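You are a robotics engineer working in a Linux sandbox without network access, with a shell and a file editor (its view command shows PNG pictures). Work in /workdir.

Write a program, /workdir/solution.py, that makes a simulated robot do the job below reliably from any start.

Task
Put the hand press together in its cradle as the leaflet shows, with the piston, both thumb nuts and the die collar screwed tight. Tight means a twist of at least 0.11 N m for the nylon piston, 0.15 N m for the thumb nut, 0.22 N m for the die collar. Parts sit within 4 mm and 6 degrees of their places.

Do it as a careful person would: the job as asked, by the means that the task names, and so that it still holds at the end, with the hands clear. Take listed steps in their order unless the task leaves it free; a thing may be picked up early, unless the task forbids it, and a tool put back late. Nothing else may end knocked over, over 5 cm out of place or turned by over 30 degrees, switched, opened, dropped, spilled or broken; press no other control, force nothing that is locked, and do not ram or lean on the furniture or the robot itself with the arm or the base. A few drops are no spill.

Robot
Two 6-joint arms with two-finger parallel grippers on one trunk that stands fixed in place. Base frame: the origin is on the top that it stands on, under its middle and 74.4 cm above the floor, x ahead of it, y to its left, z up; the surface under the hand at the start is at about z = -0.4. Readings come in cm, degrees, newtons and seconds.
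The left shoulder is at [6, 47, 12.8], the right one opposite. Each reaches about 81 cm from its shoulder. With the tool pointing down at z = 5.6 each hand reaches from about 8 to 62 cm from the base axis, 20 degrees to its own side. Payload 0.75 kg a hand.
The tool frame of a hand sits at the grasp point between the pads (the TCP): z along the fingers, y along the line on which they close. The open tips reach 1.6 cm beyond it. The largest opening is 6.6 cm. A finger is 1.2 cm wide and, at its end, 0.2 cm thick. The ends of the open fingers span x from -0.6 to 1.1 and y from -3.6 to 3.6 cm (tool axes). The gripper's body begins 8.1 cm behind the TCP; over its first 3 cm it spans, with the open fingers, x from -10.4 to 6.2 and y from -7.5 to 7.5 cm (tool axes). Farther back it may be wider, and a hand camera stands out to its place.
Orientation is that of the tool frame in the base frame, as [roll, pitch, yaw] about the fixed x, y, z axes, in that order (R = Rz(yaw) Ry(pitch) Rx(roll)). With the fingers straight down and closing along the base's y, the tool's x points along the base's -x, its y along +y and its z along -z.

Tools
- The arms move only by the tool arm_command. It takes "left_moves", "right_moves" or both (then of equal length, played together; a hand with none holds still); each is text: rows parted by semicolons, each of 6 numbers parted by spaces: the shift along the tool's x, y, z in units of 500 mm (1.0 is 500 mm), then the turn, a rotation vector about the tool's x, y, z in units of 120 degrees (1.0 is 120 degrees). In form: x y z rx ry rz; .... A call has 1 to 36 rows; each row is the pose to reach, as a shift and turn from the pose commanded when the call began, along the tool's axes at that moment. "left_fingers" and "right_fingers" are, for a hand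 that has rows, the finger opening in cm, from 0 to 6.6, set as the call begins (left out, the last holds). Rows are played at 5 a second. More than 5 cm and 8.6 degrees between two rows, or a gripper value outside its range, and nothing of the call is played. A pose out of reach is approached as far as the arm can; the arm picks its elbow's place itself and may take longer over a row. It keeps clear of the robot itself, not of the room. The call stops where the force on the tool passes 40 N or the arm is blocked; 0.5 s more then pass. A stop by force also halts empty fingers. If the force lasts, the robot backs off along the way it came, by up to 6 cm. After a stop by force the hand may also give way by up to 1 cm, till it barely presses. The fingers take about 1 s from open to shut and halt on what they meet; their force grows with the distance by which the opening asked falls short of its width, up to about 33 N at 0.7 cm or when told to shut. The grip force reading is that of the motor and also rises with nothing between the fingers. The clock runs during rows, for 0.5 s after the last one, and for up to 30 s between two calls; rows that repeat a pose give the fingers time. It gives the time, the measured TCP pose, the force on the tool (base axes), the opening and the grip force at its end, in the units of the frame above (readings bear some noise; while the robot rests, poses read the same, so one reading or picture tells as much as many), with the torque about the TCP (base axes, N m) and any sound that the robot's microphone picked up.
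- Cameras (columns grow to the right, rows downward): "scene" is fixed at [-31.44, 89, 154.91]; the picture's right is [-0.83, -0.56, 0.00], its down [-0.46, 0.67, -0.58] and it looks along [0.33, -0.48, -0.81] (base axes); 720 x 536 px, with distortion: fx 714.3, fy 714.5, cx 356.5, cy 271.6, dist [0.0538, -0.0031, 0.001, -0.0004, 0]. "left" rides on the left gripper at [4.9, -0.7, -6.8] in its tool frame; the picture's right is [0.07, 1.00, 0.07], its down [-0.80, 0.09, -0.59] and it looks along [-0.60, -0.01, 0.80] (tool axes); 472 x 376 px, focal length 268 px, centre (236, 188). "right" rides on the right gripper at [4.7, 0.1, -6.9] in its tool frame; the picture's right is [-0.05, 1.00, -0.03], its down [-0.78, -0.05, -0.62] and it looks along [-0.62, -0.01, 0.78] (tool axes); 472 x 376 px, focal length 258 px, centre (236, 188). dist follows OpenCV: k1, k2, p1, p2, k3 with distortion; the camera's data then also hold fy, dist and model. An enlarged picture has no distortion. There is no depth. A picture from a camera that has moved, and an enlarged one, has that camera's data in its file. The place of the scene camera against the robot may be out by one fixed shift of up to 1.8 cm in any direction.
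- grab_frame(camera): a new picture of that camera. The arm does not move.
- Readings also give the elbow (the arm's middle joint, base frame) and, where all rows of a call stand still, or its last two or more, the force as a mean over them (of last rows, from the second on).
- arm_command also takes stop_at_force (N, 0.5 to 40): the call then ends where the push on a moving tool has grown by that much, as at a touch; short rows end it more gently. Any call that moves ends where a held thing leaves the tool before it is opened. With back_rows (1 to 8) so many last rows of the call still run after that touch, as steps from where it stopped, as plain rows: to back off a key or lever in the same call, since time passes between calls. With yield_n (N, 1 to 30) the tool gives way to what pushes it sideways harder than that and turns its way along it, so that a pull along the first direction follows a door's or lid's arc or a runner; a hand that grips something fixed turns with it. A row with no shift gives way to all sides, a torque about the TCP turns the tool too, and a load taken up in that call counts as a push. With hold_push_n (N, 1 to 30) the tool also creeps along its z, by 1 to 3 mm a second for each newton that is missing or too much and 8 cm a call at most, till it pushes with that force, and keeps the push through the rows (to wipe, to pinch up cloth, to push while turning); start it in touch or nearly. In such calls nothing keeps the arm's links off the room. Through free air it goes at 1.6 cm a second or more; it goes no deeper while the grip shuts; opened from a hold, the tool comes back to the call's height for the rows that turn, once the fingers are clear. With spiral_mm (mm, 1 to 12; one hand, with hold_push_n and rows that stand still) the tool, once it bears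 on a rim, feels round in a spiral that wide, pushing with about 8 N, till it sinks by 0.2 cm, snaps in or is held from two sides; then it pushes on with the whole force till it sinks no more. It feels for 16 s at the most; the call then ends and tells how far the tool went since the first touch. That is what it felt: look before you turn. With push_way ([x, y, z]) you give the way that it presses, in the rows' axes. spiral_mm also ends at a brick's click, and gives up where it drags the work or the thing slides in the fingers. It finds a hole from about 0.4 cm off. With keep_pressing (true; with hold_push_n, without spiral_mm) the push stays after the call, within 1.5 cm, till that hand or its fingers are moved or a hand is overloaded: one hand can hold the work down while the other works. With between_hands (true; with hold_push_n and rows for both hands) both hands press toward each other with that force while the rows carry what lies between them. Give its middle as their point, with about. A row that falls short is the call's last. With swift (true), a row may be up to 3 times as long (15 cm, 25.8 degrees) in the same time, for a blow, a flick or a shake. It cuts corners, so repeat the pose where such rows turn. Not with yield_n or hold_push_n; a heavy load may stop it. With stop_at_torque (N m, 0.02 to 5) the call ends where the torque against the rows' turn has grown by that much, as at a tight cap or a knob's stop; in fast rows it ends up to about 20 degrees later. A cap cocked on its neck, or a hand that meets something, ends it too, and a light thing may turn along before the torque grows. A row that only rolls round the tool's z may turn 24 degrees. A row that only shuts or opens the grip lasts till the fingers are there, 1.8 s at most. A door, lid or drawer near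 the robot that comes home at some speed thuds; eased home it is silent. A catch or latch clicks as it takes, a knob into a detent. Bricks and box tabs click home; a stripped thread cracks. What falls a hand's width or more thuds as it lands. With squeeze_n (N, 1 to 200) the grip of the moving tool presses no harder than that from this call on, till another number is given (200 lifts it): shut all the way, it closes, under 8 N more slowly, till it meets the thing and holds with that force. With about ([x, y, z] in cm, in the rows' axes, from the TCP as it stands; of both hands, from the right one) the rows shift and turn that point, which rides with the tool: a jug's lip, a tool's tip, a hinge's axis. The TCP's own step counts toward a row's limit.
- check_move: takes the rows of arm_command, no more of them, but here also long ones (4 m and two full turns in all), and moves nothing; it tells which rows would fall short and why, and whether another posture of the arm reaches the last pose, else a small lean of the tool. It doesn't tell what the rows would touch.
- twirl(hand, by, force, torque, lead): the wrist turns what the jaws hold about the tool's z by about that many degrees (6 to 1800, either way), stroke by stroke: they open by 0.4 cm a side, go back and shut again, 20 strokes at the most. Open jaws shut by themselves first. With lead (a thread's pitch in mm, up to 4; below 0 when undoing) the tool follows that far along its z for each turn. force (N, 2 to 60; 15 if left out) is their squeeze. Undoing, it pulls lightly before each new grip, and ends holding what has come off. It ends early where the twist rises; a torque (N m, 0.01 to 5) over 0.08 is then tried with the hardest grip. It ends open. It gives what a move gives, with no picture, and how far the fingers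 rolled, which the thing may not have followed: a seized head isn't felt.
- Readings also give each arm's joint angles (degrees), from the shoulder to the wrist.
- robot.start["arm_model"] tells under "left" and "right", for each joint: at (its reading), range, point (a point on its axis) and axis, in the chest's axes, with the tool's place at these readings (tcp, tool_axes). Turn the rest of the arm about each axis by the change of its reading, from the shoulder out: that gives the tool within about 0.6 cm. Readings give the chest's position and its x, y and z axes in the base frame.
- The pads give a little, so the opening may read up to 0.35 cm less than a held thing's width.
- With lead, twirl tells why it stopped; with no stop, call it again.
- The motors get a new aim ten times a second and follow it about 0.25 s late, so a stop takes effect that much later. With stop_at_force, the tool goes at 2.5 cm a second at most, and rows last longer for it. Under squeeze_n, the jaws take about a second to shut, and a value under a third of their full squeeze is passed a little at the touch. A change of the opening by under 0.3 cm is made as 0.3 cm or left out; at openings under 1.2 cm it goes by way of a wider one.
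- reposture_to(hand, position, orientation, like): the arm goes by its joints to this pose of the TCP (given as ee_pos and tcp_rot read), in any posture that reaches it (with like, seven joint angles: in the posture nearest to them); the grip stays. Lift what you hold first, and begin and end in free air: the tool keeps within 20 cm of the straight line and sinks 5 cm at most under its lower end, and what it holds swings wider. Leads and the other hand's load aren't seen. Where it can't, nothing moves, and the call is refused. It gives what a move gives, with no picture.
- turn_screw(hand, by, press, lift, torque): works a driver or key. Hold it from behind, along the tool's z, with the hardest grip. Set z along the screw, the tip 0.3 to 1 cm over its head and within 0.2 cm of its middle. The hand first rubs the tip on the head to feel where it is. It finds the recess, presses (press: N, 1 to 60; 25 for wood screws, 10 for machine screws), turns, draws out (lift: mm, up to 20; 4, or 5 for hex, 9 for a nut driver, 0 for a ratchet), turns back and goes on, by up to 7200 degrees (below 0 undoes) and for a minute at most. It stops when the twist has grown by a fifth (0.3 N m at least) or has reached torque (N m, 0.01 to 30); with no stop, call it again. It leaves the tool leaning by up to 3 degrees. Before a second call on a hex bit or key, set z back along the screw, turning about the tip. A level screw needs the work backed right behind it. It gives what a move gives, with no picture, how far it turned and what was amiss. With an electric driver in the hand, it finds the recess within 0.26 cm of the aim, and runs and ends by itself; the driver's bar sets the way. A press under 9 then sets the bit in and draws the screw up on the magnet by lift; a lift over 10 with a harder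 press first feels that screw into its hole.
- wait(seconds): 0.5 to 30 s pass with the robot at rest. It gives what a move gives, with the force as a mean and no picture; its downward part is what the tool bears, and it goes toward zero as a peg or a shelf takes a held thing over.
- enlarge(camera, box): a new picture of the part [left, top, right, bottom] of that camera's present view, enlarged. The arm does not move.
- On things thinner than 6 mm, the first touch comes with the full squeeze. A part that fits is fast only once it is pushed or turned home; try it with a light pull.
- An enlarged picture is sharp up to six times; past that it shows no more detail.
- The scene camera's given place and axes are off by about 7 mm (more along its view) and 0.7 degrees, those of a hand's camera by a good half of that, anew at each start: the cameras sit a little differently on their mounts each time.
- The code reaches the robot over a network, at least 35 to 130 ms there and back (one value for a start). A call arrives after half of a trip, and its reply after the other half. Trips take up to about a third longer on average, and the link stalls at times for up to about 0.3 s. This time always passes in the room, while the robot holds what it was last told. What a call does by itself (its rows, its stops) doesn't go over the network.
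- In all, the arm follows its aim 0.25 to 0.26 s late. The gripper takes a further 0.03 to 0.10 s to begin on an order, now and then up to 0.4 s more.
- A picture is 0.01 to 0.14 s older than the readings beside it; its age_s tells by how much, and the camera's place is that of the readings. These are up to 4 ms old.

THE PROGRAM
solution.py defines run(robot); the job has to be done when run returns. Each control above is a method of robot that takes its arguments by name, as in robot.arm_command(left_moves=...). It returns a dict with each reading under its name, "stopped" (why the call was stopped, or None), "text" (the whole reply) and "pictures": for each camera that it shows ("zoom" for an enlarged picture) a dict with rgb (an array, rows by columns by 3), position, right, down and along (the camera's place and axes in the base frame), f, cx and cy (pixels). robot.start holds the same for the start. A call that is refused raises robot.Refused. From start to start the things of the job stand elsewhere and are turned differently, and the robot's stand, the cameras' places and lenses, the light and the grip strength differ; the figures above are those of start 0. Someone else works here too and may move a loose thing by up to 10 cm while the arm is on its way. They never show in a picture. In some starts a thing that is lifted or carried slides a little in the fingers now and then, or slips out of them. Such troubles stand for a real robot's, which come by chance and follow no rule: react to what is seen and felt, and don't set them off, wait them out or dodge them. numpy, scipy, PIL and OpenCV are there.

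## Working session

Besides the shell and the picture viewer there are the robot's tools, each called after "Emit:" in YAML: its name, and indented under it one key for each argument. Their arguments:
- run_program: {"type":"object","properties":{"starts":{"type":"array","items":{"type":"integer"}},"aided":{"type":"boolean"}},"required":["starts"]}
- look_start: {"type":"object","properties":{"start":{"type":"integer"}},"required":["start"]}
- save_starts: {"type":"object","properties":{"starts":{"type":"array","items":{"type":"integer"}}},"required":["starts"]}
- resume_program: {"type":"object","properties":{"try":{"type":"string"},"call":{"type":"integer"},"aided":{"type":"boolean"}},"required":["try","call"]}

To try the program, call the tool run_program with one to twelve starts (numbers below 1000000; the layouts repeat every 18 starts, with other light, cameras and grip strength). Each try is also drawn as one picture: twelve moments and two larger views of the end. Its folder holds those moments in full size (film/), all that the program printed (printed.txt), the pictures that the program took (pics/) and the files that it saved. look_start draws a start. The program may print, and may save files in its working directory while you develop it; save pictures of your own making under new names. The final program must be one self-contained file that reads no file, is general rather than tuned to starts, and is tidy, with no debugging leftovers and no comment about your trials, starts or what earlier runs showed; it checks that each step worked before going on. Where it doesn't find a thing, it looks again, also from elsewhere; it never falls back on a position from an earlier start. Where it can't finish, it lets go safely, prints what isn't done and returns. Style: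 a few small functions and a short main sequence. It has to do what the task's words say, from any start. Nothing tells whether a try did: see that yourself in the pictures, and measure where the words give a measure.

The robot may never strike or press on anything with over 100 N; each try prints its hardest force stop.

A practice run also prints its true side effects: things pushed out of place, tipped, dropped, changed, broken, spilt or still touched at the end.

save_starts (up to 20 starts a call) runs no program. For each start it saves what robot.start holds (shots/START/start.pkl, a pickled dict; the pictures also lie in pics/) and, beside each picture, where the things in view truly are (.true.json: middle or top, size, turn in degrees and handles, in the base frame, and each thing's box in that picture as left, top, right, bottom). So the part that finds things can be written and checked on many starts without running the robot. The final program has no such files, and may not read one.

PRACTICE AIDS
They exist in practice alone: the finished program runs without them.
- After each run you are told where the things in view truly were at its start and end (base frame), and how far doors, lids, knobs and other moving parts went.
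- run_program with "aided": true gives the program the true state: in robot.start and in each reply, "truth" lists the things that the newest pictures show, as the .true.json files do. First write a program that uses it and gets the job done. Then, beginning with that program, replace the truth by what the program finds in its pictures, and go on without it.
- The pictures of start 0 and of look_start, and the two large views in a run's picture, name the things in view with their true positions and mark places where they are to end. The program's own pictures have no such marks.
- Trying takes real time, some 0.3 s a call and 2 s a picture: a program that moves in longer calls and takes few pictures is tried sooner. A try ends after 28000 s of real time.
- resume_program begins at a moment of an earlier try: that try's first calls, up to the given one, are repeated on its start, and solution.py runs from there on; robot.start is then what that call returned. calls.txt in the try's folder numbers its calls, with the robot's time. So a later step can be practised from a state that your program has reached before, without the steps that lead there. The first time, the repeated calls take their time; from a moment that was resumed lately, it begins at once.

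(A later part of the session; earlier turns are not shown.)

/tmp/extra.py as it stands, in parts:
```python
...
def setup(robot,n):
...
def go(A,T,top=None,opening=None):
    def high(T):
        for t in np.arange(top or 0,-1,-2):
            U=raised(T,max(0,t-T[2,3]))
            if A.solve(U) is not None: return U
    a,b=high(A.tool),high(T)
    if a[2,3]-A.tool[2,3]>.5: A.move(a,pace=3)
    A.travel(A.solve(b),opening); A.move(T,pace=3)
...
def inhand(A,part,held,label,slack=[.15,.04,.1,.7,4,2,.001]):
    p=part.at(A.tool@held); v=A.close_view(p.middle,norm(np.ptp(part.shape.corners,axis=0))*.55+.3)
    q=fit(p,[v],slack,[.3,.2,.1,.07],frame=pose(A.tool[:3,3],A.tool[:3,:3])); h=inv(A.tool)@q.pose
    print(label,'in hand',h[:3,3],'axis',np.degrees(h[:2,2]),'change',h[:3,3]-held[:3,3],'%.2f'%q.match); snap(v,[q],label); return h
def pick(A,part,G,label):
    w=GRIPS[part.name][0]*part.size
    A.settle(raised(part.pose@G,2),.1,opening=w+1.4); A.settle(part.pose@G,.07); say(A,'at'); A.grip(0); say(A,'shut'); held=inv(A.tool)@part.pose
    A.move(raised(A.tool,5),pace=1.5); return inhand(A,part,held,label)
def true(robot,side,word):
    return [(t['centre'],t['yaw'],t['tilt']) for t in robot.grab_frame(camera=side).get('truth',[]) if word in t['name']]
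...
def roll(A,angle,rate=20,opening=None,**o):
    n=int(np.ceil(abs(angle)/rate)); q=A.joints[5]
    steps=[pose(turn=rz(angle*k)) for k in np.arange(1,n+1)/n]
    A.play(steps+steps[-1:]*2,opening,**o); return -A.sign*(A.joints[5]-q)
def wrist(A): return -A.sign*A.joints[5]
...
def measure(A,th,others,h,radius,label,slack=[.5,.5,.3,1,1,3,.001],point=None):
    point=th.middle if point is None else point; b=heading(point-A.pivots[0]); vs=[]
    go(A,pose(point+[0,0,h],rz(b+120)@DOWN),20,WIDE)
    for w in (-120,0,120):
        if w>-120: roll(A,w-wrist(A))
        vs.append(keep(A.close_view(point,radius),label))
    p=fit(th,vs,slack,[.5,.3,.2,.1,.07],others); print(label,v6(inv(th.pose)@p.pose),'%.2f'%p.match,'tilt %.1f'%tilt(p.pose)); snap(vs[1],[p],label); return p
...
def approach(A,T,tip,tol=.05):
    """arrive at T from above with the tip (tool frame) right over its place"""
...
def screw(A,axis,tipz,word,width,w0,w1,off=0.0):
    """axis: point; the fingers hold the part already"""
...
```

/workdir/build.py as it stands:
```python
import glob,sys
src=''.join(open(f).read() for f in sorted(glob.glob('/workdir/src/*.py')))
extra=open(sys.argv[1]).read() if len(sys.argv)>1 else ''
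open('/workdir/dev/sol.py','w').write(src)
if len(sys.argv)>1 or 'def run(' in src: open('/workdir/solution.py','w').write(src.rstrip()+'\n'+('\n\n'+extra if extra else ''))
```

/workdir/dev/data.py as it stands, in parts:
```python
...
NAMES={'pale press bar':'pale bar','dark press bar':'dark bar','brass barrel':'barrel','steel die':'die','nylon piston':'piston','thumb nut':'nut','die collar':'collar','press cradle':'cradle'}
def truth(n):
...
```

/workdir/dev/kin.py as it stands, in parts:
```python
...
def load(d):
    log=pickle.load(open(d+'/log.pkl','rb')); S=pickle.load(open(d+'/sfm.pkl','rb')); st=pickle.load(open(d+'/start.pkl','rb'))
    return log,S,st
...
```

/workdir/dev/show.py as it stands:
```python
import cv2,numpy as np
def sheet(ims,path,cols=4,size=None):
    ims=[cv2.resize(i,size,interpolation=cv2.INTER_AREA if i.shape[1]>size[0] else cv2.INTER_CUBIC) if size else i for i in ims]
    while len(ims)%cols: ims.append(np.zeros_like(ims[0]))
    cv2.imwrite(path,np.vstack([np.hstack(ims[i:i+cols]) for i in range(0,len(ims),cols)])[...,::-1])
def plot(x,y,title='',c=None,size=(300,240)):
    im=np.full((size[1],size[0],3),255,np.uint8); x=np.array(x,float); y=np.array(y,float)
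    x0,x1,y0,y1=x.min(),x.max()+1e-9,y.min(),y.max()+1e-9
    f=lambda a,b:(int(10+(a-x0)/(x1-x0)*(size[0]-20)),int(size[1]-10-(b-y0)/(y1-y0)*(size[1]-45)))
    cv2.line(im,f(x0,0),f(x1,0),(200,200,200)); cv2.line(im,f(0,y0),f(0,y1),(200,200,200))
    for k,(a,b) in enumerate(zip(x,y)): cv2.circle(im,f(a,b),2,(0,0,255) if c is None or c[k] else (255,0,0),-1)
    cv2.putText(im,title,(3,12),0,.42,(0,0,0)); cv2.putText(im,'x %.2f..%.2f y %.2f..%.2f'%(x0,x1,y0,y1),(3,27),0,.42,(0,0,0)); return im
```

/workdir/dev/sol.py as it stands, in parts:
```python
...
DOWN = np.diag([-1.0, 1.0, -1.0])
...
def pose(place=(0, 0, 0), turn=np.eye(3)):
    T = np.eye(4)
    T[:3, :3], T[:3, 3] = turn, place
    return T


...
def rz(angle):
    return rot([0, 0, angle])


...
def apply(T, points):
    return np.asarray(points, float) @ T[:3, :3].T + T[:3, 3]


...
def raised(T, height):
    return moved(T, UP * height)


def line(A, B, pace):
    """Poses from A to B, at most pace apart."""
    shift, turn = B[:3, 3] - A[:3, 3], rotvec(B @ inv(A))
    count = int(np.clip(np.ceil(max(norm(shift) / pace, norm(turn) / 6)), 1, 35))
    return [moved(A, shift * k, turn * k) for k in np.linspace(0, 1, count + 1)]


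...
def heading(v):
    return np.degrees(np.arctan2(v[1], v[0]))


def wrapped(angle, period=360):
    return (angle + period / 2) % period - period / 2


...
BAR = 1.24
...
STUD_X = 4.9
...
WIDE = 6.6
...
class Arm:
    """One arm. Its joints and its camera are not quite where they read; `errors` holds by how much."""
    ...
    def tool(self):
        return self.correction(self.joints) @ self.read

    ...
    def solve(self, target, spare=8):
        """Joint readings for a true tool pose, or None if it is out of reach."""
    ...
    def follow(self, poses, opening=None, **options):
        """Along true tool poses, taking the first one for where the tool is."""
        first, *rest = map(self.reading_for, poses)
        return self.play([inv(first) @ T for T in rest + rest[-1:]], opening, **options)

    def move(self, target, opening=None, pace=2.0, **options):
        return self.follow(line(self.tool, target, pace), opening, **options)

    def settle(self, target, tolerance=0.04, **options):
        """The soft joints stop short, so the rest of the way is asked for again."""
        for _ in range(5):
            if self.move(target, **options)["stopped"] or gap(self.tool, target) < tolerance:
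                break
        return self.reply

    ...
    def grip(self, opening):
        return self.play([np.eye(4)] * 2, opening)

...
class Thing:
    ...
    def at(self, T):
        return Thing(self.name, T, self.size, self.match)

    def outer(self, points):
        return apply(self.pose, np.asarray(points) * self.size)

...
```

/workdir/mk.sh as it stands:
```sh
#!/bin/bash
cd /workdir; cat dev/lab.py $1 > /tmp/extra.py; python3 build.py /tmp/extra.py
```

```bash
cd /workdir; cat > exp/e18.py <<'EOF'
def run(robot):
    arms,z,things=setup(robot,108); L,R=arms['left'],arms['right']
    def tell(l):
        t=robot.grab_frame(camera='right')['truth']; print(l,L.tool[:3,3],L.reply['left_ft_force'],[(k['centre'],k['yaw'],k['tilt']) for k in t if 'dark' in k['name'] or 'barrel' in k['name']]); 
    p=np.array([28.62,-1.7,13.6])
    L.move(raised(L.tool,5),WIDE); T=pose(p+[0,0,1.58],rz(0)@DOWN)@pose([-.35,0,0]); go(L,raised(T,3),10); approach(L,T,[0,0,1.6],.08)
    for k in range(20):
        L.follow(line(L.tool,raised(L.tool,-.7),.15)); tell('push')
        if L.reply['stopped'] or L.reply['left_ft_force'][2]>30: break
    L.move(raised(L.tool,11)); tell('up'); go(L,pose([24,44,26],DOWN),24,opening=WIDE)
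    go(R,pose([24,-20,22],DOWN),20)
EOF
./mk.sh exp/e18.py
```

```text
(no output)
```

Emit:
resume_program:
  try: "021_start108"
  call: 352
  aided: true

```text
start 108: the program ran to its end; ended at 527 s after 51 calls; force stops 0; side effects: none; picture: runs/028_start108/film.png
truly, at the start (base frame, cm): pale press bar middle [28.2, 40.1, 3.0], turned 90.0 degrees; brass barrel middle [44.0, -22.4, 3.2], turned -86.0 degrees; dark press bar middle [37.1, 38.8, 2.3], turned -90.0 degrees; steel die middle [24.0, -32.3, 1.1], turned -36.0 degrees; nylon piston middle [38.6, -38.0, 1.7], turned 60.0 degrees; thumb nut middle [32.4, -30.2, 1.1], turned 130.0 degrees; thumb nut middle [26.9, -25.8, 1.1], turned -135.0 degrees; die collar middle [29.5, -43.7, 1.2], turned -104.0 degrees; press cradle middle [28.6, -1.7, 4.1], turned -90.0 degrees; ribbed bar board middle [32.0, 39.4, 0.7], turned -97.0 degrees; brass parts board middle [34.2, -33.4, 0.7], turned -80.0 degrees; hand press leaflet middle [62.0, -9.2, 12.9], turned -95.0 degrees
truly, at the end (base frame, cm): pale press bar middle [28.6, -1.7, 5.0], turned 90.0 degrees; brass barrel middle [28.6, -1.8, 9.5], turned -89.0 degrees; dark press bar middle [28.6, -1.8, 7.3], turned -90.0 degrees; steel die middle [24.0, -32.3, 1.1], turned -36.0 degrees; nylon piston middle [28.6, -1.7, 8.3], turned -106.0 degrees; thumb nut middle [32.4, -30.2, 1.1], turned 130.0 degrees; thumb nut middle [26.9, -25.8, 1.1], turned -135.0 degrees; die collar middle [29.5, -43.7, 1.2], turned -104.0 degrees; ribbed bar board middle [32.0, 39.4, 0.7], turned -97.0 degrees; brass parts board middle [34.2, -33.4, 0.7], turned -80.0 degrees; press cradle middle [28.6, -1.7, 4.1], turned -90.0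 degrees; hand press leaflet middle [62.0, -9.2, 12.9], turned -95.0 degrees
   approach [-0.09 -0.06 -0.38] [-0.01 -0.03 -0.42]
   approach [ 0.15  0.17 -0.37] [0.1  0.37 0.07]
   approach [ 0.02 -0.07  0.39] [-0.5   0.08  0.15]
   approach [-0.05  0.05 -0.37] [0.1  0.37 0.07]
   approach [-0.01 -0.09  0.23] [-0.31 -0.13 -0.15]
   approach [-0.13 -0.   -0.37] [ 0.4   0.06 -0.13]
   approach [ 0.12  0.14 -0.22] [ 0.49  0.06 -0.04]
   approach [ 0.04 -0.08 -0.03] [-0.01 -0.13  0.06]
push [28.97 -1.65 15.12] [6.6, -13.6, 5.1] [([28.6, -1.6, 9.5], -89.0, 0), ([28.5, -1.5, 12.9], -89.0, 0)]
push [28.96 -1.63 15.1 ] [5.0, -10.2, 8.0] [([28.6, -1.6, 9.5], -89.0, 0), ([28.5, -1.6, 12.9], -89.0, 1)]
push [28.97 -1.64 14.98] [4.0, -8.7, 11.2] [([28.6, -1.6, 9.5], -89.0, 0), ([28.6, -1.6, 12.8], -89.0, 2)]
push [28.99 -1.63 14.7 ] [-1.4, 2.8, 9.5] [([28.6, -1.6, 9.5], -89.0, 0), ([28.6, -1.6, 12.5], -89.0, 2)]
push [28.98 -1.67 14.05] [1.6, -3.9, 13.2] [([28.6, -1.6, 9.5], -89.0, 0), ([28.6, -1.6, 11.9], -89.0, 2)]
push [28.99 -1.67 13.52] [1.2, -1.2, 13.9] [([28.6, -1.6, 9.5], -89.0, 0), ([28.6, -1.7, 11.4], -89.0, 2)]
push [28.98 -1.65 12.62] [1.8, -5.4, 12.8] [([28.6, -1.6, 9.5], -89.0, 0), ([28.6, -1.6, 10.5], -89.0, 2)]
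push [28.99 -1.68 12.04] [0.8, -3.0, 13.1] [([28.6, -1.6, 9.5], -89.0, 0), ([28.6, -1.7, 9.9], -89.0, 2)]
push [29.   -1.68 11.49] [1.4, -1.1, 11.2] [([28.6, -1.6, 9.5], -89.0, 0), ([28.6, -1.7, 9.3], -89.0, 2)]
push [29.02 -1.7  10.92] [0.8, 0.0, 14.0] [([28.6, -1.6, 9.5], -89.0, 0), ([28.6, -1.7, 8.7], -89.0, 2)]
push [29.02 -1.75 10.22] [1.6, -3.0, 15.3] [([28.6, -1.6, 9.5], -89.0, 1), ([28.6, -1.7, 7.8], -90.0, 3)]
push [29.01 -1.73  9.69] [0.2, -1.5, 14.8] [([28.6, -1.6, 9.5], -89.0, 1), ([28.6, -1.7, 7.4], -90.0, 1)]
push [29.02 -1.74  9.62] [0.5, -2.2, 20.8] [([28.6, -1.7, 9.5], -90.0, 2), ([28.6, -1.8, 7.4], -90.0, 2)]
push [29.03 -1.78  9.62] [-0.9, 1.8, 30.2] [([28.6, -1.7, 9.5], -90.0, 2), ([28.6, -1.8, 7.4], -90.0, 2)]
up [29.05 -1.8  17.9 ] [-3.5, 6.9, -1.7] [([28.6, -1.8, 9.5], -89.0, 0), ([28.6, -1.8, 7.3], -90.0, 0)]
```

```bash
cd /workdir
tail -1 runs/028_start108/calls.txt; cat > exp/e19.py <<'EOF'
def run(robot):
    arms,z,things=setup(robot,108); L,R=arms['left'],arms['right']
    th={t.name:t for t in things}; cr=th['cradle']; s=cr.size
    ba=th['barrel'].at(pose([28.56,-1.8,6.35],rz(90))); bar=th['dark bar'].at(ba.pose@pose([0,0,.33]))
    ba=measure(R,ba,[bar],8,6.5,'barrel')
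    T=pose(ba.outer([-STUD_X,0,.33+BAR+2.1]),rz(90)@DOWN); go(R,raised(T,4),12,2.9); approach(R,raised(T,-.3),[0,0,1.6],.07)
    for sgn in (1,-1):
        for k in range(12):
            if abs(wrist(R)+15*sgn)>155: break
            roll(R,15*sgn,4,stop_at_torque=.2); print('%.0f'%wrapped(heading(-R.tool[:3,0])-90),R.tool[:3,3]-T[:3,3],R.reply['right_torque'][2],R.opening)
            if R.reply['stopped']: break
        roll(R,-29-wrist(R))
    R.move(raised(R.tool,6))
    nut=[t for t in things if t.name=='nut'][0]
    nut=measure(R,nut.at(pose(nut.pose[:3,3])),[],5,2,'nut'); nut=nut.at(pose(nut.pose[:3,3])); G=pose([0,0,2.05],rz(30)@DOWN)@pose([-.3,0,0])
    ba=measure(R,ba,[bar],8,6.5,'barrel'); pickle.dump((ba.pose,bar.pose),open('state.pkl','wb'))
    go(R,raised(nut.pose@G,4),18); held=pick(R,nut,G,'nut')
    goal=pose(ba.outer([-STUD_X,0,.33+BAR]),rz(60)); go(R,raised(goal@inv(held),6),18); held=inhand(R,nut,held,'over')
    approach(R,raised(goal@inv(held),1.3),held[:3,3])
    for k in range(4):
        R.follow(line(R.tool,raised(R.tool,-.35),.2)); print((R.tool@held)[:3,3]-goal[:3,3],R.reply['right_ft_force'],true(robot,'right','nut')[:1])
    R.grip(2.9); print(true(robot,'right','nut')); R.settle(T,.06); roll(R,-100-wrist(R))
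    screw(R,goal[:3,3],0,'nut',2.14,-100,40)
EOF
./mk.sh exp/e19.py
```

```text
403 527.0 s arm_command
```

Emit:
resume_program:
  try: "028_start108"
  call: 403
  aided: true

```text
start 108: the program ran to its end; ended at 840 s after 177 calls; force stops 0; side effects: none; picture: runs/029_start108/film.png
truly, at the start (base frame, cm): pale press bar middle [28.2, 40.1, 3.0], turned 90.0 degrees; brass barrel middle [44.0, -22.4, 3.2], turned -86.0 degrees; dark press bar middle [37.1, 38.8, 2.3], turned -90.0 degrees; steel die middle [24.0, -32.3, 1.1], turned -36.0 degrees; nylon piston middle [38.6, -38.0, 1.7], turned 60.0 degrees; thumb nut middle [32.4, -30.2, 1.1], turned 130.0 degrees; thumb nut middle [26.9, -25.8, 1.1], turned -135.0 degrees; die collar middle [29.5, -43.7, 1.2], turned -104.0 degrees; press cradle middle [28.6, -1.7, 4.1], turned -90.0 degrees; ribbed bar board middle [32.0, 39.4, 0.7], turned -97.0 degrees; brass parts board middle [34.2, -33.4, 0.7], turned -80.0 degrees; hand press leaflet middle [62.0, -9.2, 12.9], turned -95.0 degrees
truly, at the end (base frame, cm): pale press bar middle [28.6, -1.7, 5.0], turned 90.0 degrees; brass barrel middle [28.6, -1.7, 9.5], turned -89.0 degrees; dark press bar middle [28.6, -1.7, 7.3], turned -90.0 degrees; steel die middle [24.0, -32.3, 1.1], turned -36.0 degrees; nylon piston middle [28.6, -1.7, 8.3], turned -106.0 degrees; thumb nut middle [28.7, -6.6, 8.7], turned 45.0 degrees; thumb nut middle [26.9, -25.8, 1.1], turned -135.0 degrees; die collar middle [29.5, -43.7, 1.2], turned -104.0 degrees; press cradle middle [28.6, -1.7, 4.1], turned -90.0 degrees; ribbed bar board middle [32.0, 39.4, 0.7], turned -97.0 degrees; brass parts board middle [34.2, -33.4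, 0.7], turned -80.0 degrees; hand press leaflet middle [62.0, -9.2, 12.9], turned -95.0 degrees
approach [-0.04 -0.02 -0.13] [-0.32  0.2  -0.06]
[0.03 0.09 1.39] [0.7, 2.5, 1.8] [([28.7, -6.8, 10.1], -169.0, 2)]
[0.03 0.1  1.13] [0.1, 1.2, 1.1] [([28.7, -6.8, 9.9], -169.0, 2)]
[-0.02  0.06  0.86] [-0.5, 1.2, 2.4] [([28.7, -6.8, 9.6], -169.0, 2)]
[-0.01  0.05  0.53] [-1.8, -1.0, 1.7] [([28.7, -6.8, 9.3], -166.0, 1)]
[([28.7, -6.8, 9.2], -166.0, 0)]
  139      [-0.11  0.03  2.26] [2.2, 4.9, 0.4] 0.01 2.03 [([28.7, -6.7, 9.2], 54.0, 0)] 
  139      [-0.1   0.04  2.36] [-0.6, 0.1, 0.6] 0.0 1.99 [([28.7, -6.7, 9.2], -86.0, 1)] 
  140      [-0.19  0.13  2.42] [0.4, 0.7, 0.0] 0.03 1.97 [([28.8, -6.6, 9.2], 136.0, 0)] 
  139      [-0.04  0.02  2.46] [-1.1, 0.1, 0.1] 0.04 1.97 [([28.7, -6.7, 9.1], 1.0, 0)] 
  140      [-0.06  0.03  2.47] [-0.8, -1.0, -0.2] 0.03 1.97 [([28.7, -6.7, 9.1], -134.0, 1)] 
  140      [-0.11  0.01  2.47] [-0.1, -1.6, -0.4] 0.01 1.97 [([28.7, -6.7, 9.0], 90.0, 0)] 
  139      [-0.11  0.11  2.59] [0.7, 1.5, 0.7] 0.05 1.97 [([28.7, -6.6, 9.0], -44.0, 0)] 
  139      [-0.11  0.1   2.53] [0.5, 1.8, -0.2] 0.05 1.99 [([28.7, -6.6, 9.0], -179.0, 0)] 
  139      [-0.08  0.02  2.54] [1.1, 1.3, -0.4] 0.04 1.99 [([28.7, -6.8, 8.9], 46.0, 0)] 
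  139      [-0.05  0.1   2.54] [2.3, 5.2, -0.6] 0.04 1.97 [([28.7, -6.7, 8.9], -89.0, 0)] 
  138      [0.01 0.09 2.55] [1.1, 3.6, 0.4] 0.05 1.99 [([28.7, -6.7, 8.9], 136.0, 0)] 
  139      [-0.08  0.08  2.55] [0.8, 1.5, 0.3] 0.05 1.99 [([28.7, -6.6, 8.8], 1.0, 0)] 
  139      [-0.04  0.05  2.56] [1.2, 1.6, -0.6] 0.03 1.99 [([28.7, -6.7, 8.8], -134.0, 0)] 
  140      [-0.12  0.13  2.56] [1.7, 4.5, -0.3] 0.07 1.97 [([28.8, -6.6, 8.8], 90.0, 1)] 
  hard     [0.05 0.12 2.68] [0.0, 0.5, -0.6] -0.05 1.95 [([28.7, -6.7, 8.7], 92.0, 0)] 
  5.9      [0.08 0.12 2.66] [1.3, 1.6, 0.0] 0.02 1.95 [([28.8, -6.7, 8.7], 87.0, 0)] 
  5.9      [0.05 0.12 2.66] [0.0, -0.5, -0.4] 0.02 1.95 [([28.7, -6.7, 8.7], 81.0, 0)] 
  6.3      [0.04 0.11 2.66] [-0.5, -1.2, 0.1] 0.03 1.95 [([28.7, -6.7, 8.7], 75.0, 0)] 
  5.9      [0.04 0.1  2.66] [-1.3, -1.0, -0.7] 0.01 1.95 [([28.7, -6.7, 8.7], 69.0, 0)] 
  5.4      [0.03 0.1  2.66] [2.8, 6.1, -0.4] 0.06 1.95 [([28.7, -6.7, 8.7], 63.0, 0)] 
  6.4      [0.03 0.11 2.65] [1.7, 1.6, 0.2] 0.07 1.95 [([28.7, -6.7, 8.7], 57.0, 0)] 
  5.9      [0.06 0.11 2.65] [2.5, 5.8, 0.9] 0.04 1.95 [([28.7, -6.7, 8.7], 51.0, 0)] 
  6.0      [0.03 0.11 2.65] [0.4, -0.6, 0.0] 0.08 1.93 [([28.7, -6.7, 8.7], 45.0, 0)] 
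    
  up       [-0.04  0.05  6.91] [-0.4, 1.5, -4.0] 0.0 2.93 [([28.7, -6.6, 8.7], 45.0, 0)]
```

```bash
cd /workdir; head -48 runs/029_start108/printed.txt
```

```text
barrel [-0.   -0.02 -0.03 -0.46  0.25  0.33] 0.66 tilt 0.5
   approach [ 0.03 -0.02  0.01] [ 0.06 -0.05 -0.02]
-15 [ 0.02 -0.03 -0.18] 0.01 2.9
-30 [ 0.02 -0.05 -0.19] -0.03 2.9
-45 [-0.04 -0.13 -0.26] -0.01 2.9
-56 [-0.41 -0.05 -0.22] 0.03 2.9
17 [-0.41 -0.08 -0.23] -0.04 2.9
32 [-0.36  0.01 -0.24] 0.0 2.9
47 [-0.43 -0.13 -0.22] -0.05 2.9
61 [ 0.12 -0.31 -0.23] -0.09 2.88
77 [-0.23 -0.1  -0.24] -0.02 2.9
92 [-0.32 -0.11 -0.22] -0.04 2.9
107 [-0.25 -0.17 -0.17] -0.06 2.88
121 [ 0.12 -0.25 -0.16] -0.01 2.87
nut [-0.04 -0.09  0.01 -0.15  1.14 -0.72] 0.41 tilt 1.1
barrel [-0.08 -0.   -0.    0.11 -0.11  0.5 ] 0.67 tilt 0.4
at         t626 [ 32.45 -30.16   2.38] F [-1.9 -1.6 -3. ] M [ 0.15 -0.13 -0.02] open 3.5 
shut       t627 [ 32.46 -30.15   2.38] F [-0.1  0.3  0.1] M [-0.08  0.06  0.  ] open 2.03 
nut in hand [ 0.1  -0.03  2.07] axis [2.64 0.13] change [-0.13 -0.07  0.11] 0.46
over in hand [0.08 0.   2.04] axis [2.31 0.18] change [-0.01  0.03 -0.03] 0.48
   approach [-0.06 -0.01 -0.05] [ 0.08  0.18 -0.07]
   approach [-0.1   0.13 -0.06] [-0.03  0.19 -0.36]
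   approach [-0.01 -0.03 -0.23] [-0.12  0.29 -0.27]
   approach [-0.04 -0.04 -0.28] [-0.22  0.2  -0.07]
   approach [-0.04 -0.02 -0.13] [-0.32  0.2  -0.06]
[0.03 0.09 1.39] [0.7, 2.5, 1.8] [([28.7, -6.8, 10.1], -169.0, 2)]
[0.03 0.1  1.13] [0.1, 1.2, 1.1] [([28.7, -6.8, 9.9], -169.0, 2)]
[-0.02  0.06  0.86] [-0.5, 1.2, 2.4] [([28.7, -6.8, 9.6], -169.0, 2)]
[-0.01  0.05  0.53] [-1.8, -1.0, 1.7] [([28.7, -6.8, 9.3], -166.0, 1)]
[([28.7, -6.8, 9.2], -166.0, 0)]
  139      [-0.11  0.03  2.26] [2.2, 4.9, 0.4] 0.01 2.03 [([28.7, -6.7, 9.2], 54.0, 0)] 
  139      [-0.1   0.04  2.36] [-0.6, 0.1, 0.6] 0.0 1.99 [([28.7, -6.7, 9.2], -86.0, 1)] 
  140      [-0.19  0.13  2.42] [0.4, 0.7, 0.0] 0.03 1.97 [([28.8, -6.6, 9.2], 136.0, 0)] 
  139      [-0.04  0.02  2.46] [-1.1, 0.1, 0.1] 0.04 1.97 [([28.7, -6.7, 9.1], 1.0, 0)] 
  140      [-0.06  0.03  2.47] [-0.8, -1.0, -0.2] 0.03 1.97 [([28.7, -6.7, 9.1], -134.0, 1)] 
  140      [-0.11  0.01  2.47] [-0.1, -1.6, -0.4] 0.01 1.97 [([28.7, -6.7, 9.0], 90.0, 0)] 
  139      [-0.11  0.11  2.59] [0.7, 1.5, 0.7] 0.05 1.97 [([28.7, -6.6, 9.0], -44.0, 0)] 
  139      [-0.11  0.1   2.53] [0.5, 1.8, -0.2] 0.05 1.99 [([28.7, -6.6, 9.0], -179.0, 0)] 
  139      [-0.08  0.02  2.54] [1.1, 1.3, -0.4] 0.04 1.99 [([28.7, -6.8, 8.9], 46.0, 0)] 
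  139      [-0.05  0.1   2.54] [2.3, 5.2, -0.6] 0.04 1.97 [([28.7, -6.7, 8.9], -89.0, 0)] 
  138      [0.01 0.09 2.55] [1.1, 3.6, 0.4] 0.05 1.99 [([28.7, -6.7, 8.9], 136.0, 0)] 
  139      [-0.08  0.08  2.55] [0.8, 1.5, 0.3] 0.05 1.99 [([28.7, -6.6, 8.8], 1.0, 0)] 
  139      [-0.04  0.05  2.56] [1.2, 1.6, -0.6] 0.03 1.99 [([28.7, -6.7, 8.8], -134.0, 0)] 
  140      [-0.12  0.13  2.56] [1.7, 4.5, -0.3] 0.07 1.97 [([28.8, -6.6, 8.8], 90.0, 1)] 
  hard     [0.05 0.12 2.68] [0.0, 0.5, -0.6] -0.05 1.95 [([28.7, -6.7, 8.7], 92.0, 0)] 
  5.9      [0.08 0.12 2.66] [1.3, 1.6, 0.0] 0.02 1.95 [([28.8, -6.7, 8.7], 87.0, 0)] 
  5.9      [0.05 0.12 2.66] [0.0, -0.5, -0.4] 0.02 1.95 [([28.7, -6.7, 8.7], 81.0, 0)] 
  6.3      [0.04 0.11 2.66] [-0.5, -1.2, 0.1] 0.03 1.95 [([28.7, -6.7, 8.7], 75.0, 0)] 
```

```bash
cd /workdir
tail -1 runs/029_start108/calls.txt; cat > exp/e20.py <<'EOF'
def run(robot):
    arms,z,things=setup(robot,108); L,R=arms['left'],arms['right']
    th={t.name:t for t in things}; cr=th['cradle']; s=cr.size
    b,d=pickle.load(open('/workdir/runs/029_start108/state.pkl','rb')); ba=th['barrel'].at(b); bar=th['dark bar'].at(d)
    T=pose(ba.outer([-STUD_X,0,.33+BAR+1.95]),rz(90)@DOWN); go(R,raised(T,4),12,2.9); R.settle(T,.07); roll(R,-100-wrist(R))
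    screw(R,T[:3,3],0,'nut',2.14,-100,40)
    die=th['die']; die=measure(R,die.at(pose(die.pose[:3,3])),[],5,2.2,'die'); die=die.at(pose(die.pose[:3,3])); G=pose([0,0,1.9],rz(30)@DOWN)@pose([-.3,0,0])
    ba=measure(R,ba,[bar],8,6.5,'barrel')
    go(R,raised(die.pose@G,4),18); held=pick(R,die,G,'die')
    goal=pose(ba.outer([0,0,6.24-.49]),rz(60)); go(R,raised(goal@inv(held),4),20); held=inhand(R,die,held,'over')
    approach(R,raised(goal@inv(held),.6),held[:3,3])
    for k in range(4):
        R.follow(line(R.tool,raised(R.tool,-.3),.2)); print((R.tool@held)[:3,3]-goal[:3,3],R.reply['right_ft_force'],true(robot,'right','steel'))
    R.grip(3.9); print(true(robot,'right','steel')); R.move(raised(R.tool,4))
    die=measure(R,die.at(goal),[ba],5,2.2,'die on')
    co=th['collar']; co=measure(R,co.at(pose(co.pose[:3,3])),[],5,2.8,'collar'); co=co.at(pose(co.pose[:3,3])); G=pose([0,0,1.85],rz(30)@DOWN)@pose([-.2,0,0])
    go(R,raised(co.pose@G,4),6); held=pick(R,co,G,'collar')
    goal=pose(die.outer([0,0,.87+.3-1.58]),rz(60)); go(R,raised(goal@inv(held),5),20); held=inhand(R,co,held,'over')
    approach(R,raised(goal@inv(held),1.6),held[:3,3])
    for k in range(6):
        R.follow(line(R.tool,raised(R.tool,-.35),.2)); print((R.tool@held)[:3,3]-goal[:3,3],R.reply['right_ft_force'],true(robot,'right','collar'))
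        if R.reply['right_ft_force'][2]>7: break
    R.grip(4.7); R.settle(pose(goal[:3,3]+[0,0,1.7],R.tool[:3,:3]),.06); roll(R,-150-wrist(R))
    screw(R,goal[:3,3],0,'collar',3.84,-150,150)
    measure(R,co.at(goal),[ba,die],5,2.8,'collar on',[.3,.3,1,1,1,1,.001])
EOF
./mk.sh exp/e20.py
```

```text
580 839.6 s grab_frame
```

Emit:
resume_program:
  try: "029_start108"
  call: 580
  aided: true

```text
start 108: the program ran to its end; ended at 1146 s after 200 calls; force stops 0; side effects: none; picture: runs/030_start108/film.png
truly, at the start (base frame, cm): pale press bar middle [28.2, 40.1, 3.0], turned 90.0 degrees; brass barrel middle [44.0, -22.4, 3.2], turned -86.0 degrees; dark press bar middle [37.1, 38.8, 2.3], turned -90.0 degrees; steel die middle [24.0, -32.3, 1.1], turned -36.0 degrees; nylon piston middle [38.6, -38.0, 1.7], turned 60.0 degrees; thumb nut middle [32.4, -30.2, 1.1], turned 130.0 degrees; thumb nut middle [26.9, -25.8, 1.1], turned -135.0 degrees; die collar middle [29.5, -43.7, 1.2], turned -104.0 degrees; press cradle middle [28.6, -1.7, 4.1], turned -90.0 degrees; ribbed bar board middle [32.0, 39.4, 0.7], turned -97.0 degrees; brass parts board middle [34.2, -33.4, 0.7], turned -80.0 degrees; hand press leaflet middle [62.0, -9.2, 12.9], turned -95.0 degrees
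truly, at the end (base frame, cm): pale press bar middle [28.6, -1.5, 5.0], turned 90.0 degrees; brass barrel middle [28.6, -1.5, 9.5], turned -91.0 degrees; dark press bar middle [28.6, -1.5, 7.3], turned -90.0 degrees; steel die middle [28.7, -1.5, 12.8], turned 24.0 degrees; thumb nut middle [28.6, -6.4, 8.7], turned -11.0 degrees; thumb nut middle [26.9, -25.8, 1.1], turned -135.0 degrees; die collar middle [28.6, -1.5, 12.4], turned -66.0 degrees; press cradle middle [28.6, -1.7, 4.1], turned -90.0 degrees; ribbed bar board middle [32.0, 39.4, 0.7], turned -97.0 degrees; hand press leaflet middle [62.0, -9.2, 12.9], turned -95.0 degrees; brass parts board middle [34.2, -33.4, 0.7], turned -80.0 degrees
5, 13.0], 24.0, 0)]
[ 0.02 -0.04  0.22] [1.7, 4.9, 13.3] [([28.6, -1.5, 13.0], 24.0, 0)]
[([28.7, -1.5, 12.8], 25.0, 0)]
die on [-0.04 -0.03  0.04 -0.36 -0.13 -1.49] 0.59 tilt 0.4
collar [ 0.01 -0.06  0.02 -0.94 -0.82  3.06] 0.54 tilt 1.2
at         t1022 [ 29.42 -43.75   2.25] F [1.7 0.4 0.1] M [ 0.07 -0.13 -0.03] open 5.19 
shut       t1023 [ 29.41 -43.77   2.25] F [ 0.   0.6 -0.5] M [-0.09 -0.2   0.06] open 3.68 
collar in hand [ 0.06 -0.04  1.83] axis [0.8  0.26] change [ 0.01 -0.09  0.03] 0.54
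over in hand [ 0.05 -0.    1.84] axis [ 0.77 -0.04] change [-0.01  0.03  0.  ] 0.53
   approach [0.01 0.02 0.24] [0.02 0.06 0.04]
   approach [-0.04  0.03  0.05] [ 0.02  0.06 -0.06]
[-0.06  0.03  1.63] [4.7, 11.4, 1.2] [([28.6, -1.5, 14.2], -43.0, 0)]
[-0.05  0.03  1.3 ] [5.6, 11.2, 1.5] [([28.6, -1.5, 13.9], -43.0, 0)]
[-0.02  0.07  1.14] [4.9, 10.3, 1.4] [([28.7, -1.4, 13.7], -43.0, 0)]
[-0.03  0.07  0.75] [4.4, 10.4, 1.7] [([28.7, -1.4, 13.3], -43.0, 0)]
[-0.07 -0.02  0.33] [5.3, 12.0, 1.9] [([28.6, -1.5, 12.9], -43.0, 0)]
[-0.06 -0.01  0.32] [3.4, 8.2, 5.7] [([28.6, -1.5, 12.9], -43.0, 0)]
  299      [-0.13 -0.05  2.14] [-1.9, -3.8, -0.6] 0.03 3.72 [([28.5, -1.7, 12.8], 22.0, 1)] 
  299      [-0.16 -0.02  2.23] [-3.3, -6.9, 0.0] 0.08 3.72 [([28.6, -1.6, 12.8], 83.0, 1)] 
  299      [-0.15 -0.01  2.17] [0.0, 0.1, 0.1] 0.08 3.75 [([28.6, -1.6, 12.5], 144.0, 1)] 
  204      [-0.2   0.07  2.23] [2.1, 2.9, 1.5] -0.07 3.78 [([28.6, -1.4, 12.4], -59.0, 1)] stopped in row 15 (right hand): the torque grew by
  hard     [-0.13  0.05  2.23] [1.6, 2.8, 2.4] 0.0 3.81 [([28.6, -1.5, 12.4], -59.0, 0)] 
  3.3      [-0.17  0.07  2.23] [-0.7, -1.2, 1.0] 0.37 3.81 [([28.6, -1.4, 12.4], -62.0, 0)] 
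  6.3      [-0.17  0.07  2.23] [2.8, 6.4, 2.4] 0.37 3.82 [([28.6, -1.4, 12.4], -64.0, 0)] 
  6.8      [-0.17  0.08  2.23] [2.7, 5.7, 2.1] 0.22 3.79 [([28.6, -1.4, 12.4], -64.0, 0)] 
  6.3      [-0.09  0.08  2.23] [2.8, 6.7, 2.1] 0.13 3.71 [([28.6, -1.5, 12.4], -64.0, 0)] 
  3.8      [-0.14  0.07  2.23] [3.5, 4.4, 1.9] 0.5 3.71 [([28.6, -1.5, 12.4], -64.0, 0)] 
  6.3      [-0.06  0.08  2.2 ] [4.3, 7.0, 5.0] 0.47 3.75 [([28.6, -1.5, 12.4], -66.0, 0)] 
  6.3      [0.04 0.06 2.21] [1.3, -1.0, 0.1] 0.44 3.79 [([28.5, -1.5, 12.4], -66.0, 1)] 
  7.8      [ 0.17 -0.08  2.25] [3.9, 4.8, 3.5] 0.15 3.7 [([28.4, -1.5, 12.5], -66.0, 2)] 
    
  up       [-0.09 -0.17  7.03] [-3.5, -5.6, -2.8] -0.05 4.7 [([28.6, -1.5, 12.4], -66.0, 0)] 
collar on [-0.04  0.03 -0.12 -0.15  0.53  0.8 ] 0.47 tilt 0.5
```

```bash
cd /workdir; head -42 runs/030_start108/printed.txt
```

```text
  11       [ 0.16 -0.09 -0.19] [-3.9, -4.3, -0.7] -0.01 1.99 [([28.5, -6.7, 8.8], 39.0, 1)] stopped in row 3 (right hand): the torque grew by 
  hard     [ 0.42 -0.19 -0.16] [0.6, -0.8, 0.4] -0.01 1.83 [([28.5, -6.8, 8.7], 38.0, 0)] 
  5.7      [ 0.42 -0.2  -0.17] [3.1, 4.2, 3.4] 0.05 1.82 [([28.5, -6.7, 8.7], 32.0, 0)] 
  5.3      [ 0.41 -0.22 -0.17] [1.0, 0.5, 2.1] 0.09 1.82 [([28.5, -6.7, 8.7], 27.0, 0)] 
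  6.2      [ 0.39 -0.21 -0.17] [2.3, 0.5, 1.8] 0.09 1.82 [([28.5, -6.6, 8.7], 21.0, 0)] 
  5.9      [ 0.36 -0.19 -0.17] [1.6, 0.4, 3.4] 0.06 1.82 [([28.5, -6.5, 8.7], 15.0, 0)] 
  6.1      [ 0.33 -0.19 -0.17] [0.5, 1.2, 0.9] 0.06 1.82 [([28.6, -6.5, 8.7], 9.0, 0)] 
  6.1      [ 0.31 -0.18 -0.16] [1.1, 2.5, 2.9] 0.06 1.82 [([28.6, -6.4, 8.7], 3.0, 0)] 
  6.1      [ 0.3  -0.19 -0.16] [-0.4, 0.6, 1.0] 0.03 1.82 [([28.6, -6.4, 8.7], -3.0, 0)] 
  6.1      [ 0.27 -0.2  -0.16] [-0.5, 0.1, 1.9] 0.05 1.82 [([28.7, -6.4, 8.7], -10.0, 0)] 
    
  up       [ 0.25 -0.14  3.84] [1.0, 1.2, -5.1] -0.03 2.93 [([28.7, -6.4, 8.7], -10.0, 0)] 
die [-0.01  0.    0.04  0.36 -0.42 -0.75] 0.51 tilt 0.6
barrel [ 0.43 -0.   -0.01  0.6   0.1  -0.96] 0.62 tilt 0.3
at         t923 [ 24.07 -32.17   2.29] F [-1.6  0.2 -2.7] M [-0.02  0.03 -0.02] open 4.2 
shut       t924 [ 24.14 -32.13   2.3 ] F [0.5 0.6 0.9] M [-0.13  0.14 -0.01] open 2.7 
die in hand [ 0.2  -0.06  1.83] axis [1.13 0.19] change [-0.06 -0.03 -0.01] 0.70
over in hand [ 0.25 -0.04  1.84] axis [0.87 0.07] change [0.04 0.03 0.01] 0.75
   approach [-0.09  0.01  0.27] [ 0.38 -0.06  0.07]
   approach [-0.09  0.02  0.64] [ 0.28 -0.16 -0.02]
   approach [-0.11 -0.02  0.13] [ 0.18 -0.16  0.07]
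   approach [ 0.06 -0.01  0.25] [ 0.47 -0.27 -0.03]
   approach [-0.04  0.    0.22] [ 0.18 -0.15  0.07]
   approach [-0.02  0.05  0.23] [ 0.28 -0.16  0.07]
   approach [ 0.03 -0.04 -0.17] [ 0.09 -0.05  0.06]
[ 0.   -0.05  0.43] [1.5, 2.5, 1.6] [([28.6, -1.5, 13.2], 24.0, 0)]
[ 0.04 -0.04  0.23] [2.2, 8.0, 9.5] [([28.7, -1.5, 13.0], 24.0, 0)]
[ 0.04 -0.04  0.23] [3.3, 6.6, 11.4] [([28.6, -1.5, 13.0], 24.0, 0)]
[ 0.02 -0.04  0.22] [1.7, 4.9, 13.3] [([28.6, -1.5, 13.0], 24.0, 0)]
[([28.7, -1.5, 12.8], 25.0, 0)]
die on [-0.04 -0.03  0.04 -0.36 -0.13 -1.49] 0.59 tilt 0.4
collar [ 0.01 -0.06  0.02 -0.94 -0.82  3.06] 0.54 tilt 1.2
at         t1022 [ 29.42 -43.75   2.25] F [1.7 0.4 0.1] M [ 0.07 -0.13 -0.03] open 5.19 
shut       t1023 [ 29.41 -43.77   2.25] F [ 0.   0.6 -0.5] M [-0.09 -0.2   0.06] open 3.68 
collar in hand [ 0.06 -0.04  1.83] axis [0.8  0.26] change [ 0.01 -0.09  0.03] 0.54
over in hand [ 0.05 -0.    1.84] axis [ 0.77 -0.04] change [-0.01  0.03  0.  ] 0.53
   approach [0.01 0.02 0.24] [0.02 0.06 0.04]
   approach [-0.04  0.03  0.05] [ 0.02  0.06 -0.06]
[-0.06  0.03  1.63] [4.7, 11.4, 1.2] [([28.6, -1.5, 14.2], -43.0, 0)]
[-0.05  0.03  1.3 ] [5.6, 11.2, 1.5] [([28.6, -1.5, 13.9], -43.0, 0)]
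[-0.02  0.07  1.14] [4.9, 10.3, 1.4] [([28.7, -1.4, 13.7], -43.0, 0)]
[-0.03  0.07  0.75] [4.4, 10.4, 1.7] [([28.7, -1.4, 13.3], -43.0, 0)]
```

View /workdir/runs/030_start108/sheet.png

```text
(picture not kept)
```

```bash
cd /workdir
cd dev; cat > t_x.py <<'EOF'
from data import *
st=pickle.load(open('/workdir/dev/cal/start108.pkl','rb')); A=Arm(types.SimpleNamespace(start=st),'right'); print(A.limits.T); print(Arm(types.SimpleNamespace(start=st),'left').limits.T)
t=time.time(); [A.solve(pose([30,-20,10],DOWN)) for k in range(50)]; print((time.time()-t)/50); t=time.time(); [A.solve(pose([60,20,10],DOWN)) for k in range(50)]; print((time.time()-t)/50)
for n in range(18):
    T={t['name']:t for t in truth(n)}; c=T['press cradle']; s=c['size'][0]/31.2; r=T.get('ribbed bar board')
    R=pose(r['centre'],rz(r['yaw']))
    print(n,'s %.3f'%s,c['centre'][:2],c['yaw'],'dist %.1f %.1f'%(norm(np.subtract(c['centre'][:2],(6,47))),norm(np.subtract(c['centre'][:2],(6,-47)))),np.array(r['size'])/s,r['centre'][:2],r['yaw'],[(apply(inv(R),T[b]['centre']).round(1).tolist(),round(wrapped(T[b]['yaw']-r['yaw'],180)),T[b]['tilt']) for b in('pale press bar','dark press bar')], set(T)-set(NAMES)-{'ribbed bar board','brass parts board','hand press leaflet'})
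EOF
python3 t_x.py; free -m
```

```text
[[-175. -104.    2. -175. -105. -175.]
 [ 175.   70.  178.  175.  126.  175.]]
[[-175. -104.    2. -175. -105. -175.]
 [ 175.   70.  178.  175.  126.  175.]]
0.0008268260955810547
0.005164179801940918
0 s 1.000 [28.6, -1.7] -90.0 dist 53.7 50.6 [33.1 20.7  2.1] [32.0, 39.4] -97.0 [([-0.2, -3.9, 2.3], 7, 0), ([-0.0, 5.1, 1.6], 7, 0)] set()
1 s 1.083 [26.0, 4.4] -98.0 dist 47.1 55.2 [28.15 18.    1.75] [36.4, 39.1] -116.0 [([-0.1, -6.3, 2.2], 11, 0), ([1.3, 5.4, 1.6], 13, 0)] set()
2 s 1.003 [26.8, -14.7] -81.0 dist 65.1 38.4 [32.   22.03  1.99] [21.4, 21.5] -105.0 [([-1.5, -5.1, 2.3], 3, 0), ([-1.5, 5.3, 1.6], -2, 0)] set()
3 s 1.013 [32.7, -10.6] -93.0 dist 63.5 45.1 [32.88 20.93  1.97] [28.1, 27.4] -96.0 [([-0.0, -5.3, 2.2], 0, 0), ([0.1, 5.2, 1.6], -18, 0)] set()
4 s 0.984 [30.8, -20.8] -75.0 dist 72.2 36.1 [30.79 20.53  2.03] [27.7, 18.1] -77.0 [([-0.0, -5.0, 2.2], 0, 0), ([0.3, 6.0, 1.6], 4, 0)] set()
5 s 1.074 [25.7, 9.9] -87.0 dist 42.0 60.2 [30.55 20.86  1.77] [30.4, 47.4] -99.0 [([0.0, -4.1, 2.2], 15, 0), ([0.0, 5.6, 1.5], 9, 0)] set()
6 s 1.000 [29.9, -17.3] -80.0 dist 68.6 38.1 [32.8 20.6  2.1] [24.9, 19.0] -54.0 [([0.0, -5.1, 2.3], 0, 0), ([0.0, 6.0, 1.7], 0, 0)] set()
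7 s 1.045 [29.3, -1.8] -89.0 dist 54.1 50.9 [28.42 19.72  2.01] [34.0, 39.3] -99.0 [([-0.2, -4.1, 2.4], 10, 0), ([0.1, 5.1, 1.7], 0, 0)] set()
8 s 1.006 [25.0, 8.2] -87.0 dist 43.2 58.4 [31.8  21.36  1.99] [32.1, 43.9] -91.0 [([-1.6, -5.5, 2.2], -9, 0), ([1.8, 7.0, 1.6], 13, 0)] set()
9 s 1.019 [23.3, 3.6] -93.0 dist 46.7 53.5 [31.69 20.31  2.06] [28.5, 39.9] -92.0 [([-0.0, -5.1, 2.3], 11, 0), ([0.4, 3.2, 1.7], 15, 0)] set()
10 s 0.997 [29.4, 11.4] -87.0 dist 42.6 62.9 [33.31 22.37  2.11] [32.6, 51.4] -89.0 [([0.1, -6.4, 2.3], 1, 0), ([0.3, 5.0, 1.7], 4, 0)] set()
11 s 1.080 [26.7, -2.2] -87.0 dist 53.4 49.4 [29.35 18.7   1.76] [27.4, 37.2] -95.0 [([0.1, -3.7, 2.3], 13, 0), ([-0.3, 7.0, 1.6], -11, 0)] set()
12 s 1.010 [32.9, 1.7] -107.0 dist 52.7 55.6 [30.11 20.01  2.18] [31.3, 41.8] -103.0 [([0.0, -4.9, 2.3], 0, 0), ([-0.5, 6.3, 1.7], -4, 0)] set()
13 s 0.978 [33.6, 3.3] -124.0 dist 51.7 57.4 [32.84 20.15  2.15] [40.8, 40.7] -96.0 [([0.4, -4.2, 2.2], -15, 0), ([-0.1, 4.9, 1.6], 0, 0)] set()
14 s 1.013 [25.4, -14.9] -79.0 dist 64.9 37.5 [31.69 19.75  1.88] [19.1, 21.7] -79.0 [([0.0, -3.7, 2.2], 0, 0), ([-0.0, 5.0, 1.6], -3, 0)] set()
15 s 1.087 [28.9, -5.1] -87.0 dist 56.9 47.7 [30.65 18.32  1.75] [32.3, 32.4] -78.0 [([-0.7, -5.1, 2.3], -5, 0), ([-0.3, 3.1, 1.6], -5, 0)] set()
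16 s 0.981 [28.3, 6.6] -97.0 dist 46.1 58.1 [30.18 20.9   2.04] [32.9, 46.0] -115.0 [([0.0, -5.1, 2.2], -7, 0), ([-0.0, 5.1, 1.6], -9, 0)] set()
17 s 1.029 [27.0, 8.6] -115.0 dist 43.8 59.4 [28.09 19.93  1.94] [37.7, 45.6] -89.0 [([0.9, -4.2, 2.2], 14, 0), ([-1.3, 4.3, 1.6], -3, 0)] set()
               total        used        free      shared  buff/cache   available
Mem:            3984         313        3602          13         288        3671
Swap:              0           0           0
```

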